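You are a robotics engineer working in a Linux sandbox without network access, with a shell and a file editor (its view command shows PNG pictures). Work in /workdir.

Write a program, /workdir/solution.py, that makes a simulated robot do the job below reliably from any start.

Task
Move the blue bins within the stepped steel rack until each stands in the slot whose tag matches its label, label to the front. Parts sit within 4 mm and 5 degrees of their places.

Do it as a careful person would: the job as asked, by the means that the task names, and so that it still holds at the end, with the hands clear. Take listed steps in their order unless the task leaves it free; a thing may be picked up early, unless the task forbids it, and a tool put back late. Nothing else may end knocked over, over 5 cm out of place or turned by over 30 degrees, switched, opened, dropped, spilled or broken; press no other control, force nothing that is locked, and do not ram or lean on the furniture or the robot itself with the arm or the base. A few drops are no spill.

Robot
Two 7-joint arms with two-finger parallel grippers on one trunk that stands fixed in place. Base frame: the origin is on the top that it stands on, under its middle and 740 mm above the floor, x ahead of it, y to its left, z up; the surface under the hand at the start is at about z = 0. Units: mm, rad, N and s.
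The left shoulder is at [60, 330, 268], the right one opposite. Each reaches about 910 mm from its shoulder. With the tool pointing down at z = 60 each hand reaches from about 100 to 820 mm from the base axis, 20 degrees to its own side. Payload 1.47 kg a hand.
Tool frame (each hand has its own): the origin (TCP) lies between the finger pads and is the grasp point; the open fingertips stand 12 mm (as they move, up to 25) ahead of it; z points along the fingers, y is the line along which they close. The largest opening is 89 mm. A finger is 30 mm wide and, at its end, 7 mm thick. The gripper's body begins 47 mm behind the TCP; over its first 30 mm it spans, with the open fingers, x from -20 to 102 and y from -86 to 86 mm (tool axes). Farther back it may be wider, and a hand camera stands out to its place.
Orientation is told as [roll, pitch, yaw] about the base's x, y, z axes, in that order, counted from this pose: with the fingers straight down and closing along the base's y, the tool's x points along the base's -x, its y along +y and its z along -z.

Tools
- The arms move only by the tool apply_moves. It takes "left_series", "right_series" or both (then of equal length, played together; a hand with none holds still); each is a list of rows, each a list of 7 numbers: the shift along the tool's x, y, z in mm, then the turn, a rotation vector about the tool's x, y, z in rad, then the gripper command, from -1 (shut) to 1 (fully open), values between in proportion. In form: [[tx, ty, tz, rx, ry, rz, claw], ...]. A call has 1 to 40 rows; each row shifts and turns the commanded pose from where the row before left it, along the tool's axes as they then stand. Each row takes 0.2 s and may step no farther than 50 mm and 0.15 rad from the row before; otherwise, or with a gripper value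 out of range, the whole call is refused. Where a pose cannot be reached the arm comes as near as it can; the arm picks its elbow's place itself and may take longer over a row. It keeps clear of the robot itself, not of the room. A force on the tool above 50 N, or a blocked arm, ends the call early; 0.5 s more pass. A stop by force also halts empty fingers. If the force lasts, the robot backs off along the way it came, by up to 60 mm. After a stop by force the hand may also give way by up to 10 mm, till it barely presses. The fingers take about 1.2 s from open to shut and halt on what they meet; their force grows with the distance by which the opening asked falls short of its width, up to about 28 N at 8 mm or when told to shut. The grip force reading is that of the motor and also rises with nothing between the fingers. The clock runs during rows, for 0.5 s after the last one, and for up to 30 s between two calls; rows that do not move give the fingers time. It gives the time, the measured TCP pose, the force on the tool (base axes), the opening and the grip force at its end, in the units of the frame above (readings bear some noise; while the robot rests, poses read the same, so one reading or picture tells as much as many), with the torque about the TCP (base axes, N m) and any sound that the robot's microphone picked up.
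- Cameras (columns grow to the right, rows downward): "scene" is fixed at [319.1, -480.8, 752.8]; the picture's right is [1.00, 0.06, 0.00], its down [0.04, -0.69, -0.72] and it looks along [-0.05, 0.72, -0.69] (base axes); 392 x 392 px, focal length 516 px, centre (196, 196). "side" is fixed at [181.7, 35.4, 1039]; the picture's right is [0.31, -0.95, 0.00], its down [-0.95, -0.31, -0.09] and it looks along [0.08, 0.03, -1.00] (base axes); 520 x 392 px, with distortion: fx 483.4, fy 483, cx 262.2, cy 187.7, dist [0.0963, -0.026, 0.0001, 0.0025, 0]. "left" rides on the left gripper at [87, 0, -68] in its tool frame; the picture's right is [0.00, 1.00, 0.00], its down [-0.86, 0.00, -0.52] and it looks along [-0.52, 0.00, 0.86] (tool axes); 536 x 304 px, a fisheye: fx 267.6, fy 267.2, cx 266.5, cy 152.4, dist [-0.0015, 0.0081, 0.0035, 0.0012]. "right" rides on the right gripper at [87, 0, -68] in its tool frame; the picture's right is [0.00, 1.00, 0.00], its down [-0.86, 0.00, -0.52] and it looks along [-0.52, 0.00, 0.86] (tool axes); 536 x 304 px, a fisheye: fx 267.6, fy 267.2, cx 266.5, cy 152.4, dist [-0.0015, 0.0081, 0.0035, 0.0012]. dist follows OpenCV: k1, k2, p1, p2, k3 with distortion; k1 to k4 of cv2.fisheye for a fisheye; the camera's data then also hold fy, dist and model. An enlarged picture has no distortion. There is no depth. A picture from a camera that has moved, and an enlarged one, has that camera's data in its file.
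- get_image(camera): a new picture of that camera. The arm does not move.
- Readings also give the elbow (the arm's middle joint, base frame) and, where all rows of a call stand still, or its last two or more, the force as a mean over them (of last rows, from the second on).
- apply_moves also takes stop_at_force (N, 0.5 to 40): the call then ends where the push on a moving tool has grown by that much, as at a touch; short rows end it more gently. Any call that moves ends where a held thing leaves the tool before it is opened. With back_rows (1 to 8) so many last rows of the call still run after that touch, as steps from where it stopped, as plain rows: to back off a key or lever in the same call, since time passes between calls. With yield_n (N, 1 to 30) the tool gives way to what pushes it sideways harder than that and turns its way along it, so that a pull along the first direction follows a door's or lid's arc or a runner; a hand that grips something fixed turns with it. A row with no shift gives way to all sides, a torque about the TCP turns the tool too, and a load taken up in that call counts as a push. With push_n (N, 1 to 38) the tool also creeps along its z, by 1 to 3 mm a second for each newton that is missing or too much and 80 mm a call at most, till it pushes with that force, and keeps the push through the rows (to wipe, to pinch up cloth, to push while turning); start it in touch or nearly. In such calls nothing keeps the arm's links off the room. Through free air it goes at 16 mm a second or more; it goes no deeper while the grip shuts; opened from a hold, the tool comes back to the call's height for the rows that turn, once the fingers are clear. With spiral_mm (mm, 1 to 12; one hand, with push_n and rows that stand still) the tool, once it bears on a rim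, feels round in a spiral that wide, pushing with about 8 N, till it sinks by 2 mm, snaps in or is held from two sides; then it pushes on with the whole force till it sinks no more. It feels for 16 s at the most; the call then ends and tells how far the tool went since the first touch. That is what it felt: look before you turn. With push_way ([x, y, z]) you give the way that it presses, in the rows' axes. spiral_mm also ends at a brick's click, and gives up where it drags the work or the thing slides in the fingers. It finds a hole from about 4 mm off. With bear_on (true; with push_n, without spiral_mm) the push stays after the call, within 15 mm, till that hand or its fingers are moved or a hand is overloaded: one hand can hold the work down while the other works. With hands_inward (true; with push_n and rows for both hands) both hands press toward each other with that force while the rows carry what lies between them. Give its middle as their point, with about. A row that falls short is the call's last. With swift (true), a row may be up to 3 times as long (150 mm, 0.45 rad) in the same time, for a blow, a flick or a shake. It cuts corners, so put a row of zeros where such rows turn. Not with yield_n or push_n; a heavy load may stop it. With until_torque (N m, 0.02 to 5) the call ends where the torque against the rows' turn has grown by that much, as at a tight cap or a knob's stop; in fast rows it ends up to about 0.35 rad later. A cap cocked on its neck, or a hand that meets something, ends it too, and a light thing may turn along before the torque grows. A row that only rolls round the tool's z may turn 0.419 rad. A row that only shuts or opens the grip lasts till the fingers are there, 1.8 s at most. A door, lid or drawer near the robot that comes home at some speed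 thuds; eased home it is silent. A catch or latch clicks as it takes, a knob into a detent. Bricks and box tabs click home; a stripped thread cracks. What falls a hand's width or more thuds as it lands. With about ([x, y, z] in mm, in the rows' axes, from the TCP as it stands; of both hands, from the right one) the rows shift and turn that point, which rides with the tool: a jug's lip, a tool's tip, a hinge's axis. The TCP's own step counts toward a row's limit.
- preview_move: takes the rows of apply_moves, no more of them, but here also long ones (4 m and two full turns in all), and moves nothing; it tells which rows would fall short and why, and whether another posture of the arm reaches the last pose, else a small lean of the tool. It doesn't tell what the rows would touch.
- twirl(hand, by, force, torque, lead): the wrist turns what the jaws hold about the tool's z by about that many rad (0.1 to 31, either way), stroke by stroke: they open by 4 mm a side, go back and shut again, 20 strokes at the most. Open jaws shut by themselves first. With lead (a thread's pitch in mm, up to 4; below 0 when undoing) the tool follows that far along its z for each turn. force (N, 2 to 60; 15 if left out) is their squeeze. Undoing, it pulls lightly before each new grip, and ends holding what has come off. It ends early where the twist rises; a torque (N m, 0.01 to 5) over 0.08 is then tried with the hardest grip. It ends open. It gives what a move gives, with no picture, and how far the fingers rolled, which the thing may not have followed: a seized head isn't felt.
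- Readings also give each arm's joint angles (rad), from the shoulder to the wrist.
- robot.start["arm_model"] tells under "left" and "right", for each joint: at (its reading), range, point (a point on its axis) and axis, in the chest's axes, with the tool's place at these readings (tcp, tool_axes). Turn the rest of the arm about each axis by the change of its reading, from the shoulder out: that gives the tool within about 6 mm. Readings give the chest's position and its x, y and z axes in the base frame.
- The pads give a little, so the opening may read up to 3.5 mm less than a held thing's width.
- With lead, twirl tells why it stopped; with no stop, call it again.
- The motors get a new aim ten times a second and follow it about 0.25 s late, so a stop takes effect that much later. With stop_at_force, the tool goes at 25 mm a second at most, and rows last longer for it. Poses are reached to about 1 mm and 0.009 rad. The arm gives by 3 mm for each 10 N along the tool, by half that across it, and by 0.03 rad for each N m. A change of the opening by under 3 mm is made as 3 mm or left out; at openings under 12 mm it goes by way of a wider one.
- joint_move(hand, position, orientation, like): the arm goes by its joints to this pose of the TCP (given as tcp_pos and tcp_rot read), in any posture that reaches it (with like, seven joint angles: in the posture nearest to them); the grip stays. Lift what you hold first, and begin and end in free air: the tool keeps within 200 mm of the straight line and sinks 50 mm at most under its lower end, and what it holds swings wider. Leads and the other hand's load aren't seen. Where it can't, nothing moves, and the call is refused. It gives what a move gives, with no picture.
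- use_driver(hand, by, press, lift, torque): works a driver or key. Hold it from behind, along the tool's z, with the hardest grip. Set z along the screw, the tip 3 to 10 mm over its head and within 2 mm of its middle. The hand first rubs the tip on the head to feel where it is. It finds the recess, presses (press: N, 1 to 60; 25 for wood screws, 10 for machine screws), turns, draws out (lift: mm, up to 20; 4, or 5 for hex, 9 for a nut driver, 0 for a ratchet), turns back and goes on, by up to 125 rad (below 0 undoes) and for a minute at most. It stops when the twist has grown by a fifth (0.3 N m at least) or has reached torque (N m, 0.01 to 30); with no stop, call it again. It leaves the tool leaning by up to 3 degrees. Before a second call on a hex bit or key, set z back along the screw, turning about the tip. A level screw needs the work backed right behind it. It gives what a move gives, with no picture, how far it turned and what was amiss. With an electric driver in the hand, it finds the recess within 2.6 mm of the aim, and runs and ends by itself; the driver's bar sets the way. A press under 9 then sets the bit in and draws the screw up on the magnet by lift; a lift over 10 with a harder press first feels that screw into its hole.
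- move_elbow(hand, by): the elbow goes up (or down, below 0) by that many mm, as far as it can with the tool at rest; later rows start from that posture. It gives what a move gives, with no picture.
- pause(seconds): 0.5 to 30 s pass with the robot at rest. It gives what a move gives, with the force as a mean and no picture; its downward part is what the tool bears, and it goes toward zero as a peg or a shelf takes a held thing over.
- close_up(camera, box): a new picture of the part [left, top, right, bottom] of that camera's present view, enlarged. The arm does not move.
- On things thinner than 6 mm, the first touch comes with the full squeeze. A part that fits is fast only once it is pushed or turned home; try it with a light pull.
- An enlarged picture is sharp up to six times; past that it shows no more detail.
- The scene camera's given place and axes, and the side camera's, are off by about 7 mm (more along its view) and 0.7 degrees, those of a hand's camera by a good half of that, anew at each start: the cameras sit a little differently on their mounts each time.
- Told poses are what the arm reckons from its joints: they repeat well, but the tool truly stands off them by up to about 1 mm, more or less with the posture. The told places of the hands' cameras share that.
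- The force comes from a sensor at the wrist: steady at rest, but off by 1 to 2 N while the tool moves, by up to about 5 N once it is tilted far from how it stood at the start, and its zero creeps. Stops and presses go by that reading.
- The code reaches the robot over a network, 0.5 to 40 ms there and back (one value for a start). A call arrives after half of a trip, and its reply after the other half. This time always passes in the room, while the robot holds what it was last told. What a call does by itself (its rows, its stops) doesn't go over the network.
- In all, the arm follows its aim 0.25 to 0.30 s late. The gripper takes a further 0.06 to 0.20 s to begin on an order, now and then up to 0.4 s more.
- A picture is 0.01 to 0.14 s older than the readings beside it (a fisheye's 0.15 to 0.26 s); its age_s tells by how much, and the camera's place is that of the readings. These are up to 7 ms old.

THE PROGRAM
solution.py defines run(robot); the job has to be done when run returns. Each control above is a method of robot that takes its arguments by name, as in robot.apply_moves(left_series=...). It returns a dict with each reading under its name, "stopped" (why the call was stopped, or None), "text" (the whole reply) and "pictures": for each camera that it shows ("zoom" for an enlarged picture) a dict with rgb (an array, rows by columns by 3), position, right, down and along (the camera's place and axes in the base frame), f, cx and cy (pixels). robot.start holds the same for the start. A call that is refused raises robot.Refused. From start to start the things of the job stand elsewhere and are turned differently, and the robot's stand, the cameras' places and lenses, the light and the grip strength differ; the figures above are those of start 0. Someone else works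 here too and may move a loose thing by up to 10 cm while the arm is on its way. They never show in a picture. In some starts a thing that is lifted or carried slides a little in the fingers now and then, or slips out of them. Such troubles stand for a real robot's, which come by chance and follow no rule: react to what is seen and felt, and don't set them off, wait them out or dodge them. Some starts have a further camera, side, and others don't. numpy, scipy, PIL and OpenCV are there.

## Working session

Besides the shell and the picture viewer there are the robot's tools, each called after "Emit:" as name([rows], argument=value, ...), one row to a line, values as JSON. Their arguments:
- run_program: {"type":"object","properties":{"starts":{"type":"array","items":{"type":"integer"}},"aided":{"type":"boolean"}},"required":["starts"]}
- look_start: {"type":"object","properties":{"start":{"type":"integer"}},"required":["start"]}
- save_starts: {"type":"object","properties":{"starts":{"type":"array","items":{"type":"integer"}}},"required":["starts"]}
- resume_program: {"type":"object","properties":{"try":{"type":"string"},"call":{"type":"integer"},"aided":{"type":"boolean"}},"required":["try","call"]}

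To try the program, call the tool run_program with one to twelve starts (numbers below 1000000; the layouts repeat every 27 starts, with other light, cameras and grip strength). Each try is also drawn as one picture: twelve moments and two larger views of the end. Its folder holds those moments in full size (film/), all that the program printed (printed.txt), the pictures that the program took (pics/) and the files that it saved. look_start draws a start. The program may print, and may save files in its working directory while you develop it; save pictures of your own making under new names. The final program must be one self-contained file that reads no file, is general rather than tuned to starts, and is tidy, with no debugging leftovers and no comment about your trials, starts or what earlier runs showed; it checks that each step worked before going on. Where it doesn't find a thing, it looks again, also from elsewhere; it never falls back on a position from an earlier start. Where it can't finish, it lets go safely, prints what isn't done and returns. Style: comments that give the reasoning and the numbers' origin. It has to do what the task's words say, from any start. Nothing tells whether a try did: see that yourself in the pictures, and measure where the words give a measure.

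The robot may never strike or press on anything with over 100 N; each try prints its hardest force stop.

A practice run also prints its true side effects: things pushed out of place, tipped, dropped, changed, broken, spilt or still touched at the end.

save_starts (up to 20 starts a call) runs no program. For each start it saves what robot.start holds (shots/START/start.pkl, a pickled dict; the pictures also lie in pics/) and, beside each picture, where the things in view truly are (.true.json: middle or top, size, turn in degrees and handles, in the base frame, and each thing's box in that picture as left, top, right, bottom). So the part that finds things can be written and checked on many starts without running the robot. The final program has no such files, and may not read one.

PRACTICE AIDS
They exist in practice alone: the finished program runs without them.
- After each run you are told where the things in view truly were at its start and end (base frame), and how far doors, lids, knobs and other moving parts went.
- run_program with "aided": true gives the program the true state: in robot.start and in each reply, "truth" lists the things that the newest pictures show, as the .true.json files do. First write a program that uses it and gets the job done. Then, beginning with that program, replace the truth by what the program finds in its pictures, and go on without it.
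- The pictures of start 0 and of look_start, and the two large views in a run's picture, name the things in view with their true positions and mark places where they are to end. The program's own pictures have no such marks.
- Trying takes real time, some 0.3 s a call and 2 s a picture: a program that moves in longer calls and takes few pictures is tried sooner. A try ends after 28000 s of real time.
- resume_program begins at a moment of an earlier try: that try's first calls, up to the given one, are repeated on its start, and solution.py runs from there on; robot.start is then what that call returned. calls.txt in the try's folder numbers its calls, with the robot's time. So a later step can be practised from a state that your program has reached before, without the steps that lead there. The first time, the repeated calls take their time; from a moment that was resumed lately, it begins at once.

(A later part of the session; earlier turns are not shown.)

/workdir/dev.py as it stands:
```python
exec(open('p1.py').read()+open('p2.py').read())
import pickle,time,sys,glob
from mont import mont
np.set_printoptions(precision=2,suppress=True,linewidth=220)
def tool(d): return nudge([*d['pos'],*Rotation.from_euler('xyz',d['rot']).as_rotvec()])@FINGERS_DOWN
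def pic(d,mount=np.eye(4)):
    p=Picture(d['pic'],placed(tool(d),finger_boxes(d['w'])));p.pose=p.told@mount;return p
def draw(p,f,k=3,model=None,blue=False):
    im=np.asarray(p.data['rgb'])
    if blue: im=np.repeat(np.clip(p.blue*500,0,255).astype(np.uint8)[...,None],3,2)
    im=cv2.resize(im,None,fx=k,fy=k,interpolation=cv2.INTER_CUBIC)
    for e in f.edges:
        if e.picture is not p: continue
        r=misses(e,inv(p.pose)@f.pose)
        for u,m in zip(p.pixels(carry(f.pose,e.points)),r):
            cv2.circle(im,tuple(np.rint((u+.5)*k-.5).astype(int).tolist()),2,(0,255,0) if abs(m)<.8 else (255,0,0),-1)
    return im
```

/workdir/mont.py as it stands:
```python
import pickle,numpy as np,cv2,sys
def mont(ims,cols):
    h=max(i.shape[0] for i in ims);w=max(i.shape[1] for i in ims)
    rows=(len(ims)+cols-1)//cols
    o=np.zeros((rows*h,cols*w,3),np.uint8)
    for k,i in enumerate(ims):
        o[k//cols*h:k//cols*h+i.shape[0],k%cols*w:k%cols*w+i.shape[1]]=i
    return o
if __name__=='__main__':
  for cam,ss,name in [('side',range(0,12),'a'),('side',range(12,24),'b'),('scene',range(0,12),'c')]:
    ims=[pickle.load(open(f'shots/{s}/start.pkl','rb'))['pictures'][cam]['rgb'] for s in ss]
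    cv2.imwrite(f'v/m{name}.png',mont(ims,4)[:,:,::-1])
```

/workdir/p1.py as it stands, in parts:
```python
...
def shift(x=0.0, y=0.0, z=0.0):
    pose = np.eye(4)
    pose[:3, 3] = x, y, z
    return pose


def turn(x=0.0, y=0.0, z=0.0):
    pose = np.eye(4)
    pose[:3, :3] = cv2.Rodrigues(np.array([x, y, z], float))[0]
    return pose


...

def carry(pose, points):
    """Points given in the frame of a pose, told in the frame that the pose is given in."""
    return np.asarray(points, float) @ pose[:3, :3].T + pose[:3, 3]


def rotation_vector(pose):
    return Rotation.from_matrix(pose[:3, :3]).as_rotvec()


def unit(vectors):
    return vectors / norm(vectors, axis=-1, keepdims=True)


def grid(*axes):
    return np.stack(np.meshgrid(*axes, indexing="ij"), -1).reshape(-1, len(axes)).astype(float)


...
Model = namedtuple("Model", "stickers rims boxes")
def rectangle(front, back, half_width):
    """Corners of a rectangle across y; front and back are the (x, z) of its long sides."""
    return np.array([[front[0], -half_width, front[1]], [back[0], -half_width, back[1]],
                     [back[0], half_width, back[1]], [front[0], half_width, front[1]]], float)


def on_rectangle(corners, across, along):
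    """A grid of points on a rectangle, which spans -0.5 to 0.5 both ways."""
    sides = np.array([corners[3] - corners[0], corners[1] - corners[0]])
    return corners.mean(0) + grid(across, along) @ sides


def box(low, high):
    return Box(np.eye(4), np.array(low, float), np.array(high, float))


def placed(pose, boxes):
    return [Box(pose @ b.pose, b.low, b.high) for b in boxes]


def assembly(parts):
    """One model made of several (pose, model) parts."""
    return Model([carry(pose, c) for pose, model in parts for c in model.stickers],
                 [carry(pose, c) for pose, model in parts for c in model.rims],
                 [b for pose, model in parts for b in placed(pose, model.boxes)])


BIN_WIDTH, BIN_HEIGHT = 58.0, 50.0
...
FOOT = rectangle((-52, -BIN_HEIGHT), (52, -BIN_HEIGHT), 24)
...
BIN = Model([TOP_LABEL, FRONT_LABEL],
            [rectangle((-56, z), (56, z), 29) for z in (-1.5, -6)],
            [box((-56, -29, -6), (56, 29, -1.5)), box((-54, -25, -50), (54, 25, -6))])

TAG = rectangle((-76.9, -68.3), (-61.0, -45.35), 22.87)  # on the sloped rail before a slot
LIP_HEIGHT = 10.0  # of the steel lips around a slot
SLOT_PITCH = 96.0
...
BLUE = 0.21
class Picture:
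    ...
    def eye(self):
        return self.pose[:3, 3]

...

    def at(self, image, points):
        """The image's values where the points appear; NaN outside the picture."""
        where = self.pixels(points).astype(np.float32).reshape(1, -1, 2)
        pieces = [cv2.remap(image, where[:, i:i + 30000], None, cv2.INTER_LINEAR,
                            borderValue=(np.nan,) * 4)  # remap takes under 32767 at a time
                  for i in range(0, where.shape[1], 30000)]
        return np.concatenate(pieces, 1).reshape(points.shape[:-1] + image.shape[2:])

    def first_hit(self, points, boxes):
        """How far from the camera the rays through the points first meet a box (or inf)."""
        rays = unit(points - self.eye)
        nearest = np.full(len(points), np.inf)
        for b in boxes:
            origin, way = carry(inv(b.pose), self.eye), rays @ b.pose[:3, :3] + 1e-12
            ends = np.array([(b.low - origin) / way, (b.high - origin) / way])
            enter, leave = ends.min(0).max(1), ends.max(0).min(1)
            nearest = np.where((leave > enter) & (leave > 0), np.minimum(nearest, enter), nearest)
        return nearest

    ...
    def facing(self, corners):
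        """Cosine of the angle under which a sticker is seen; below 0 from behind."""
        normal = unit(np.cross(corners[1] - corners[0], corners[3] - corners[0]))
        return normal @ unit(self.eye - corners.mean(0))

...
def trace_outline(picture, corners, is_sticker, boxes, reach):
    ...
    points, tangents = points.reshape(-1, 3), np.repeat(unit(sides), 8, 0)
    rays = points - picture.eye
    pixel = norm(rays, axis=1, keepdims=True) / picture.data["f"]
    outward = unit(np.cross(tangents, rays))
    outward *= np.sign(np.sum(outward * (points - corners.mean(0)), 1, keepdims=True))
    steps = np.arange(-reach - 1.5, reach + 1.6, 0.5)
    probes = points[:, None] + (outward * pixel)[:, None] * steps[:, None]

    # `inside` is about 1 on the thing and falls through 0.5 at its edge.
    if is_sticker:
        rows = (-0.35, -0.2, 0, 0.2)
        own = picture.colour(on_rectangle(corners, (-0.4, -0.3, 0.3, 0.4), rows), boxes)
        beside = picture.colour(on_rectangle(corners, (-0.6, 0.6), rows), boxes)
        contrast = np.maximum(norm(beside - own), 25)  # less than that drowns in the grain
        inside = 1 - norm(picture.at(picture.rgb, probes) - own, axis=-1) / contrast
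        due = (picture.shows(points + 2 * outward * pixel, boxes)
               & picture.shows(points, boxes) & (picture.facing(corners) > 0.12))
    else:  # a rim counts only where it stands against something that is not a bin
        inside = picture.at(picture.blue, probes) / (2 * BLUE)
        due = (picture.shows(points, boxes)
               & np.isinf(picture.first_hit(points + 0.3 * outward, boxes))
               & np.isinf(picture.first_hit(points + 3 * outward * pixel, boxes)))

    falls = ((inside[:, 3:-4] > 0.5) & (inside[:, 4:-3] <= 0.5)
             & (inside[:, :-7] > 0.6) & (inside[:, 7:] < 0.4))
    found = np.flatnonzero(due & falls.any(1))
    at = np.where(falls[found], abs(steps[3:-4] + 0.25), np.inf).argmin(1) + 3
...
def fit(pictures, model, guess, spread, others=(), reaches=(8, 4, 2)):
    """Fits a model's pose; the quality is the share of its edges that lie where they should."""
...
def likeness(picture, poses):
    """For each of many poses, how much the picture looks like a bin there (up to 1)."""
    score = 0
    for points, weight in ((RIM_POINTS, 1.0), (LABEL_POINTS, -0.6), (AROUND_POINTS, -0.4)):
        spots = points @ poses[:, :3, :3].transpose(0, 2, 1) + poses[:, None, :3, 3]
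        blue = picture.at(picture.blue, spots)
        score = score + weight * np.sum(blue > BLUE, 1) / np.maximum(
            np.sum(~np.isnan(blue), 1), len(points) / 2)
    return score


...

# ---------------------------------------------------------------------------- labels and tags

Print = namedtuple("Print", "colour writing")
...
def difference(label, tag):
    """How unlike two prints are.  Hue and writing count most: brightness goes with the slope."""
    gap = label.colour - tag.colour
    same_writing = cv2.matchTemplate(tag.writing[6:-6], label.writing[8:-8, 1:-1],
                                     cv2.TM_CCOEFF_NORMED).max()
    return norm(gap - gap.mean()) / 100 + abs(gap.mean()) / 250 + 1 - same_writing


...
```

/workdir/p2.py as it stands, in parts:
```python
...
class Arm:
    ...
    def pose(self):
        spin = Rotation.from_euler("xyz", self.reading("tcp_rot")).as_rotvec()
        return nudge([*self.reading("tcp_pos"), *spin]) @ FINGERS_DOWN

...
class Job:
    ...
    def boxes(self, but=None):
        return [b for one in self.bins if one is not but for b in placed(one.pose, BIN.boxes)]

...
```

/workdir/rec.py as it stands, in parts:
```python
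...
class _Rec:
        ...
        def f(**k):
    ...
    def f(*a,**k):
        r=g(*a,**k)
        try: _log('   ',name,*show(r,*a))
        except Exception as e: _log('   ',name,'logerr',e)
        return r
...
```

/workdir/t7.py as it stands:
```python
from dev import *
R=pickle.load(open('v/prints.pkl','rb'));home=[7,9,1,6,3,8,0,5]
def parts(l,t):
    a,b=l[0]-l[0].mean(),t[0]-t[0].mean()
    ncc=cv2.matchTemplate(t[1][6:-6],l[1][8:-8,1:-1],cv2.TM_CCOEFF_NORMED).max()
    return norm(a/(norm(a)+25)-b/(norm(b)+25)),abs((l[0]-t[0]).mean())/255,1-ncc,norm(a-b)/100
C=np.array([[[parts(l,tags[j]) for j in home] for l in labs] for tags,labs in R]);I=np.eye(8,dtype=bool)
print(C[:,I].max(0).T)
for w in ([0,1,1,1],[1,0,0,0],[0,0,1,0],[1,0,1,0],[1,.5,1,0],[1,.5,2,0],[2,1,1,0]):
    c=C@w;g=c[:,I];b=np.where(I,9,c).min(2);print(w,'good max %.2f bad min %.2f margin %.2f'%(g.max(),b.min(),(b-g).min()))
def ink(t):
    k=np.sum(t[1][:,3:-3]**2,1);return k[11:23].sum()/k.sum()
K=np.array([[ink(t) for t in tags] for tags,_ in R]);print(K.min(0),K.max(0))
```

```bash
cd /workdir && python - <<'E'
s=open('p1.py').read()

s=s.replace('''def carry(pose, points):
    """Points given in the frame of a pose, told in the frame that the pose is given in."""
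    return np.asarray(points, float) @ pose[:3, :3].T + pose[:3, 3]
''','''def carry(pose, points):
    """Points given in the frame of a pose, told in the frame that the pose is given in."""
    return np.asarray(points, float) @ pose[:3, :3].T + pose[:3, 3]


def carry_each(poses, points):
    """The same for each of many poses."""
    return points @ poses[:, :3, :3].transpose(0, 2, 1) + poses[:, None, :3, 3]
''')
s=s.replace('''        spots = points @ poses[:, :3, :3].transpose(0, 2, 1) + poses[:, None, :3, 3]
        blue = picture.at(picture.blue, spots)
''','''        blue = picture.at(picture.blue, carry_each(poses, points))
''')
s=s.replace('''def assembly(parts):''','''def box_points(b, count=5, margin=0):
    return carry(b.pose, grid(*np.linspace(b.low - margin, b.high + margin, count).T))


def inside(points, boxes):
    found = np.zeros(points.shape[:-1], bool)
    for b in boxes:
        local = carry(inv(b.pose), points)
        found |= np.all((local > b.low) & (local < b.high), -1)
    return found


def assembly(parts):''')
s=s.replace('''
TAG = rectangle(''','''# Out of its slot, a bin also shows its foot and the corners of its tapering walls.
LOOSE_BIN = Model(BIN.stickers,
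                  [*BIN.rims, FOOT, *(np.array([(52 * end, -24, -50), (55 * end, -27, -6),
                                                (55 * end, 27, -6), (52 * end, 24, -50)], float)
                                      for end in (-1, 1))],
                  [BIN.boxes[0], box((-52, -24, -50), (52, 24, -6))])
BIN_MIDDLE = shift(z=-BIN_HEIGHT / 2)

TAG = rectangle(''')
s=s.replace("    # `inside` is about 1","    # `profile` is about 1").replace("        inside = 1 - norm","        profile = 1 - norm").replace("        inside = picture.at","        profile = picture.at").replace("inside[","profile[")
s=s.replace('''# ---------------------------------------------------------------------------- labels and tags
''','''# ---------------------------------------------------------------------------- stray bins

def odd_blue(picture, known):
    """A map that is 1 on blue that the known boxes do not explain, -1 where no bin can be, and
    0 where the picture cannot tell."""
    def cover(boxes, margin):
        mask = np.zeros(picture.blue.shape, np.uint8)
        for b in boxes:
            pixels = np.rint(picture.pixels(box_points(b, margin=margin))).astype(np.int32)
            cv2.fillConvexPoly(mask, cv2.convexHull(pixels), 1)
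        return mask > 0

    odd = np.where(picture.blue > BLUE, ~cover(known, 2.5), -1).astype(np.float32)
    return np.where(cover(picture.hand, 3), 0, odd)


def find_odd_spot(pictures, known, spots):
    """The spot around which the pictures agree most on unexplained blue, or None."""
    spots = spots[~inside(spots, known)]
    # The blur is about a third of a bin's width.
    votes = np.nansum([p.at(cv2.blur(odd_blue(p, known), (15, 15)), spots) for p in pictures], 0)
    if votes.max() < 1.2:  # it takes two pictures to place a thing
        return None
    near = (votes > 0.6 * votes.max()) & (norm(spots - spots[votes.argmax()], axis=1) < 80)
    return spots[near].mean(0)


def stray_score(picture, known):
    """A function that tells, for many poses, how well a bin there explains the picture."""
    odd = odd_blue(picture, known)
    soft = cv2.GaussianBlur(np.where(odd < 0, -1, 0.5 + odd / 2), (0, 0), 1.0)
    outlines = np.vstack([(1 - share) * corners + share * np.roll(corners, 1, 0)
                          for corners in (BIN.rims[0], FOOT) for share in (0, 0.33, 0.67)])
    rows, columns = np.nonzero(odd[::8, ::8] > 0)
    rays = picture.rays(8 * columns, 8 * rows)

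    def score(poses):
        # The bin's edges must lie on blue, and its labels, where they face the camera, must not.
        total = np.nan_to_num(picture.at(soft, carry_each(poses, outlines)), nan=0.5).mean(1)
        eyes = carry_each(inv(poses), picture.eye[None])
        for corners in BIN.stickers:
            spots = carry_each(poses, on_rectangle(corners, (-0.35, 0.35), (-0.25, 0.25)))
            facing = unit(eyes[:, 0] - corners.mean(0)) @ normal(corners)
            total += np.clip(facing, 0, 0.4) * (
                np.mean(picture.at(soft, spots) < 0, 1) - 0.4)
        # The rays through the odd blue must meet it.
        ways = rays @ poses[:, :3, :3] + 1e-9
        ends = np.array([((-56, -28, -BIN_HEIGHT) - eyes) / ways, ((56, 28, 0) - eyes) / ways])
        return total + 2 * np.sum(ends.min(0).max(-1) < ends.max(0).min(-1), 1) / max(len(rays), 30)

    return score


def fit_stray(pictures, known, spot):
    """Fits a bin that lies near the spot any way up.  A flock of random poses closes in on the
    outline; edges and labels then choose among the eight ways round that fill it alike."""
    scores = [stray_score(picture, known) for picture in pictures]
    random = np.random.default_rng(0)

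    def close_in(middle, sizes, count):
        flock = middle[None]
        for size in sizes:
            steps = np.tile(np.eye(4), (count, 1, 1))
            steps[:, :3, 3] = random.normal(0, min(40 * size, 15), (count, 3))
            steps[:, :3, :3] = Rotation.from_rotvec(random.normal(0, size, (count, 3))).as_matrix()
            flock = np.vstack([flock, random.choice(flock, count) @ steps])
            total = sum(score(flock @ inv(BIN_MIDDLE)) for score in scores)
            flock = flock[np.argsort(-total)[:count // 20]]
        return total.max(), flock[0]

    _, rough = close_in(shift(*spot), (2, 0.4, 0.3, 0.2, 0.15, 0.1), 1500)
    found = []
    for half, quarter in product(range(2), range(4)):
        way_round = turn(z=half * np.pi) @ turn(x=quarter * np.pi / 2)
        score, middle = close_in(rough @ way_round, (0.2, 0.14, 0.1, 0.07, 0.05, 0.03), 200)
        exact = fit(pictures, LOOSE_BIN, middle @ inv(BIN_MIDDLE), (5, 5, 5, 0.1, 0.1, 0.1), known,
                    reaches=(5, 3, 2))
        found.append((score / len(pictures) + exact.quality, exact))
    return max(found, key=lambda pair: pair[0])[1]


# ---------------------------------------------------------------------------- labels and tags
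''')
s=s.replace('''        normal = unit(np.cross(corners[1] - corners[0], corners[3] - corners[0]))
        return normal @ unit(''','''        return normal(corners) @ unit(''')
s=s.replace('''def box(low, high):''','''def normal(corners):
    return unit(np.cross(corners[1] - corners[0], corners[3] - corners[0]))


def box(low, high):''')
s=s.replace('''    def at(self, image, points):''','''    def rays(self, columns, rows):
        """The directions of a fisheye's pixels, without its slight distortion."""
        flat = np.stack([columns + 0.5 - self.data["cx"], rows + 0.5 - self.data["cy"]], -1)
        angle = norm(flat, axis=-1, keepdims=True) / self.data["f"]
        sideways = flat / self.data["f"] * np.sinc(angle / np.pi)
        return np.hstack([sideways, np.cos(angle)]) @ self.pose[:3, :3].T

    def at(self, image, points):''')
s=s.replace("    return norm(gap - gap.mean()) / 100 + abs(gap.mean()) / 250 + 1 - same_writing","    return norm(gap - gap.mean()) / 100 + abs(gap.mean()) / 500 + 4 * (1 - same_writing)")
open('p1.py','w').write(s)
E
sed -i 's/for w in (.*):$/for w in ([0,.5,4,1],):/; /^print(C/d; /^K=/d' t7.py; python t7.py
cat > t8.py <<'E'
from dev import *
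from multiprocessing import Pool
def one(f):
    D=pickle.load(open(f,'rb'))
    if len(D)<9: return
    T={tuple(t['centre']):t for d in D[6:] for t in d['truth']}.values()
    t=max(T,key=lambda t:t['tilt']+abs(t['yaw']+90))
    P=[pic(d,D[0]['mount']) for d in D[6:9]];t0=time.time()
    known=[b for o in T if o is not t for b in placed(shift(*o['centre'])@shift(z=25),BIN.boxes)]
    spot=find_odd_spot(P,known,carry(D[0]['rack'],grid(range(-200,400,10),range(-550,551,10),range(25,230,15))))
    if spot is None: print(f,'none');return
    r=fit_stray(P,known,spot)
    print(f[14:17],'spot',spot-t['centre'],'err',carry(r.pose,[0,0,-25])-t['centre'],'tilt %.0f %d q %.2f %.1fs'%(np.degrees(np.arccos(r.pose[2,2])),t['tilt'],r.quality,time.time()-t0),flush=True)
if __name__=='__main__': Pool(2).map(one,sorted(glob.glob('runs/010*/D.pkl')))
E
OMP_NUM_THREADS=1 OPENBLAS_NUM_THREADS=1 python t8.py
```

```text
[0, 0.5, 4, 1] good max 0.79 bad min 0.54 margin 0.25
114 spot [ -5.69 -22.47  15.57] err [-2.31 -0.1  -2.06] tilt 1 0 q 0.58 1.9s
112 spot [15.88  1.67  4.96] err [ 4.68  0.54 15.04] tilt 20 0 q 0.56 1.9s
116 spot [ 9.47 -0.59 -0.55] err [ 4.81 -2.78  5.9 ] tilt 143 90 q 0.52 2.3s
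runs/010_start115/D.pkl none
118 spot [ -1.56 -35.72  -9.53] err [0.59 2.8  0.38] tilt 81 82 q 0.54 2.3s
119 spot [ 20.42  -1.36 -21.27] err [ 18.4    5.57 -21.67] tilt 168 89 q 0.65 2.1s
runs/010_start117/D.pkl none
120 spot [2.76 2.93 6.31] err [ 5.91 -2.78 17.22] tilt 31 82 q 0.28 2.5s
122 spot [31.27  7.93  3.07] err [0.39 0.29 2.57] tilt 45 43 q 0.67 2.1s
121 spot [15.43  5.13  9.78] err [7.31 5.51 6.87] tilt 148 14 q 0.36 2.5s
123 spot [-8.17  7.35 -5.8 ] err [ 2.56  2.37 -5.51] tilt 92 89 q 0.60 2.1s
```

```bash
cd /workdir && cat > t9.py <<'E'
from dev import *
ims=[]
for st in (112,116,120,121):
    D=pickle.load(open(f'runs/010_start{st}/D.pkl','rb'))
    T={tuple(t['centre']):t for d in D[6:] for t in d['truth']}.values()
    t=max(T,key=lambda t:t['tilt']+abs(t['yaw']+90))
    P=[pic(d,D[0]['mount']) for d in D[6:9]]
    known=[b for o in T if o is not t for b in placed(shift(*o['centre'])@shift(z=25),BIN.boxes)]
    p=P[1];u,v=p.pixels(np.array(t['centre'])).astype(int)
    o=np.repeat(((odd_blue(p,known)+1)*127).astype(np.uint8)[...,None],3,2)
    ims.append(o)
    if st==112:
        true=shift(*t['centre'])@shift(z=25)
        r=fit_stray(P,known,np.array(t['centre']))
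        print([stray_score(p,known)(np.array([true,r.pose])) for p in P],r.pose[:3,3],fit(P,LOOSE_BIN,true,(5,5,5,.1,.1,.1),known).quality)
cv2.imwrite('v/a.png',mont(ims,2)[:,:,::-1])
E
python t9.py
```

```text
[array([2.27, 2.38]), array([2.07, 2.4 ]), array([2.31, 2.27])] [186.55 101.56  42.61] 0.7709251101321586
```

View /workdir/v/a.png

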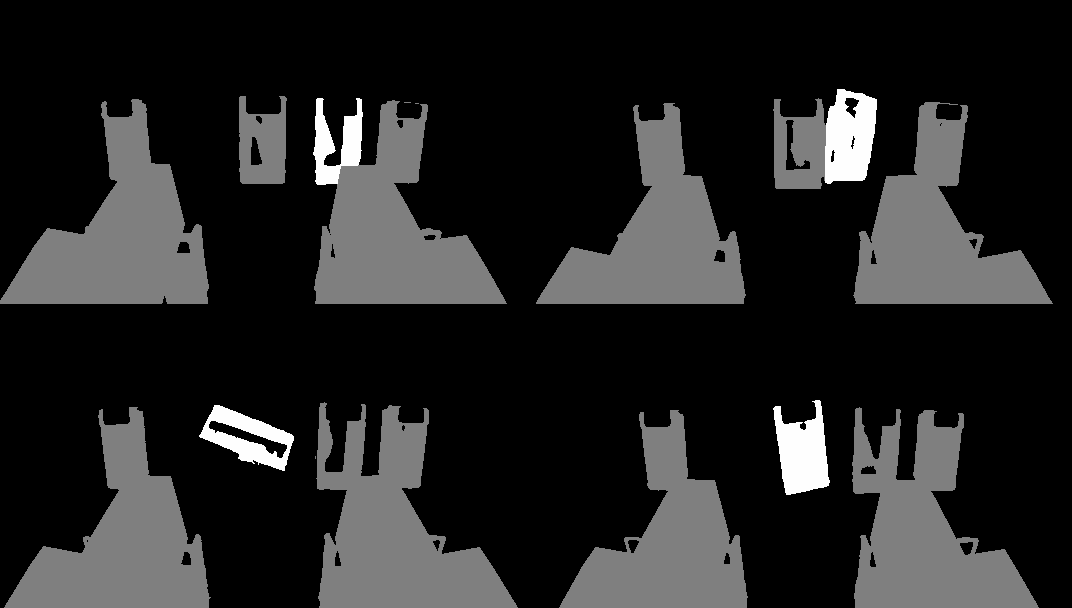

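```bash
cd /workdir && python - <<'E'
s=open('p1.py').read()
old=s[s.index('def odd_blue'):s.index('# ---------------------------------------------------------------------------- labels and tags')]
new='''def odd_blue(picture, known):
    """Masks of the blue that the known boxes do not explain, and of what they or fingers hide."""
    hidden = picture.cover([*known, *picture.hand], margin=2.5)
    odd = ((picture.blue > BLUE) & ~hidden).astype(np.uint8)
    return cv2.morphologyEx(odd, cv2.MORPH_OPEN, np.ones((2, 2))), hidden


def find_odd_spot(pictures, known, spots):
    """The spot around which the pictures agree most on unexplained blue, or None."""
    spots, votes = spots[~inside(spots, known)], 0
    for picture in pictures:
        odd, hidden = odd_blue(picture, known)
        # Closing fills in labels and glare; a picture that shows the spot empty votes against.
        odd = cv2.morphologyEx(odd, cv2.MORPH_CLOSE, np.ones((25, 25)))
        vote = np.where(odd, 1, np.where(hidden, 0, -1)).astype(np.float32)
        votes = votes + np.nan_to_num(picture.at(cv2.blur(vote, (9, 9)), spots))
    if votes.max() < 1.1:  # it takes two pictures to place a thing
        return None
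    near = (votes > 0.6 * votes.max()) & (norm(spots - spots[votes.argmax()], axis=1) < 80)
    return spots[near].mean(0)


def stray_misfit(picture, known, spot):
    """A function that tells, for many poses, by about how many pixels a bin there misses the
    odd blue near the spot."""
    odd, allowed = odd_blue(picture, known)
    odd &= picture.cover([box(spot - 70, spot + 70)])
    allowed, rays = allowed.astype(np.uint8), np.zeros((0, 3))
    if odd.any():  # a bin is convex, so the hull adds only its labels and glare
        hull = cv2.convexHull(cv2.findNonZero(odd))
        cv2.fillConvexPoly(allowed, hull, 1)
        rays = picture.rays(hull[:, 0])
    outside = np.minimum(cv2.distanceTransform(1 - allowed, cv2.DIST_L2, 3), 20)
    corners = np.vstack([BIN.rims[0], FOOT])

    def misfit(poses):
        # The bin may not stick out of the blue, and the rays along the blue's hull must meet it.
        total = np.nan_to_num(picture.at(outside, carry_each(poses, corners))).mean(1)
        eyes, ways = carry_each(inv(poses), picture.eye[None]), rays @ poses[:, :3, :3] + 1e-9
        ends = np.array([[(b.low - eyes) / ways, (b.high - eyes) / ways] for b in BIN.boxes])
        gaps = (ends.min(1).max(-1) - ends.max(1).min(-1)).min(0)
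        total += np.clip(gaps / 3, 0, 15).sum(1) / max(len(rays), 8)
        for label in BIN.stickers:  # where a label faces the camera there must be no blue
            blue = picture.at(picture.blue,
                              carry_each(poses, on_rectangle(label, (-0.35, 0.35), (-0.25, 0.25))))
            facing = unit(eyes[:, 0] - label.mean(0)) @ normal(label)
            total += 25 * np.clip(facing, 0, 0.4) * np.nan_to_num(blue.clip(0, 0.3) - 0.1).mean(1)
        return total

    return misfit


def fit_stray(pictures, known, spot):
    """Fits a bin that lies near the spot any way up.  A flock of random poses closes in on its
    outline; labels and edges then choose among the eight ways round that fill it alike."""
    misfits = [stray_misfit(picture, known, spot) for picture in pictures]
    random = np.random.default_rng(0)

    def close_in(middle, sizes, count):
        flock = middle[None]
        for size in sizes:  # in rad; a turn by 1 rad moves the corners about as far as 40 mm
            steps = np.tile(np.eye(4), (count, 1, 1))
            steps[:, :3, 3] = random.normal(0, min(40 * size, 15), (count, 3))
            steps[:, :3, :3] = Rotation.from_rotvec(random.normal(0, size, (count, 3))).as_matrix()
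            flock = np.vstack([flock, random.choice(flock, count) @ steps])
            total = np.mean([misfit(flock @ inv(BIN_MIDDLE)) for misfit in misfits], 0)
            flock = flock[np.argsort(total)[:count // 30]]
        return total.min(), flock[0]

    _, rough = close_in(shift(*spot), (2, 0.4, 0.3, 0.2, 0.15, 0.1), 1500)
    found = []
    for half, quarter in product(range(2), range(4)):
        way_round = turn(z=half * np.pi) @ turn(x=quarter * np.pi / 2)
        miss, middle = close_in(rough @ way_round, np.geomspace(0.2, 0.02, 8), 300)
        exact = fit(pictures, LOOSE_BIN, middle @ inv(BIN_MIDDLE), (5, 5, 5, 0.1, 0.1, 0.1), known,
                    reaches=(5, 3, 2))
        found.append((exact.quality - 0.2 * miss, exact))
    return max(found, key=lambda pair: pair[0])[1]


'''
s=s.replace(old,new)
s=s.replace('''    def rays(self, columns, rows):''','''    def rays(self, pixels):''').replace('''np.stack([columns + 0.5 - self.data["cx"], rows + 0.5 - self.data["cy"]], -1)''','''pixels + 0.5 - (self.data["cx"], self.data["cy"])''')
s=s.replace('''    def first_hit(self''','''    def cover(self, boxes, margin=0):
        """A mask of the pixels that the boxes take up."""
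        mask = np.zeros(self.blue.shape, np.uint8)
        for b in boxes:
            pixels = np.rint(self.pixels(box_points(b, margin=margin))).astype(np.int32)
            cv2.fillConvexPoly(mask, cv2.convexHull(pixels), 1)
        return mask > 0

    def first_hit(self''')
open('p1.py','w').write(s)
E
OMP_NUM_THREADS=1 OPENBLAS_NUM_THREADS=1 python t8.py
```

```text
114 spot [ 1.24  1.21 23.36] err [-1.79  0.17 -2.01] tilt 1 0 q 0.59 2.9s
112 spot [ 6.95  1.58 10.53] err [-0.16  1.45  1.16] tilt 2 0 q 0.75 3.0s
runs/010_start115/D.pkl none
118 spot [ -2.06 -33.67 -11.3 ] err [-5.04 -0.2  22.07] tilt 101 82 q 0.51 2.9s
116 spot [-7.17  0.37  8.43] err [ 0.1  -2.65 -2.12] tilt 158 90 q 0.72 3.5s
119 spot [ 49.59   9.48 -59.48] err [  9.63   8.22 -18.44] tilt 36 89 q 0.18 2.8s
117 spot [-42.1   -8.53   7.04] err [-31.15   2.04   7.47] tilt 85 48 q 0.29 3.3s
120 spot [-2.13 -2.96  6.31] err [-3.59  6.13 24.84] tilt 144 82 q 0.41 2.9s
122 spot [32.39  7.91  5.74] err [0.7  0.69 0.17] tilt 43 43 q 0.74 2.5s
121 spot [ 4.15  8.38 23.75] err [ 0.98  2.21 -0.21] tilt 12 14 q 0.62 1.9s
123 spot [-9.04  1.98  6.91] err [ 2.45  2.   -4.92] tilt 91 89 q 0.60 2.0s
```

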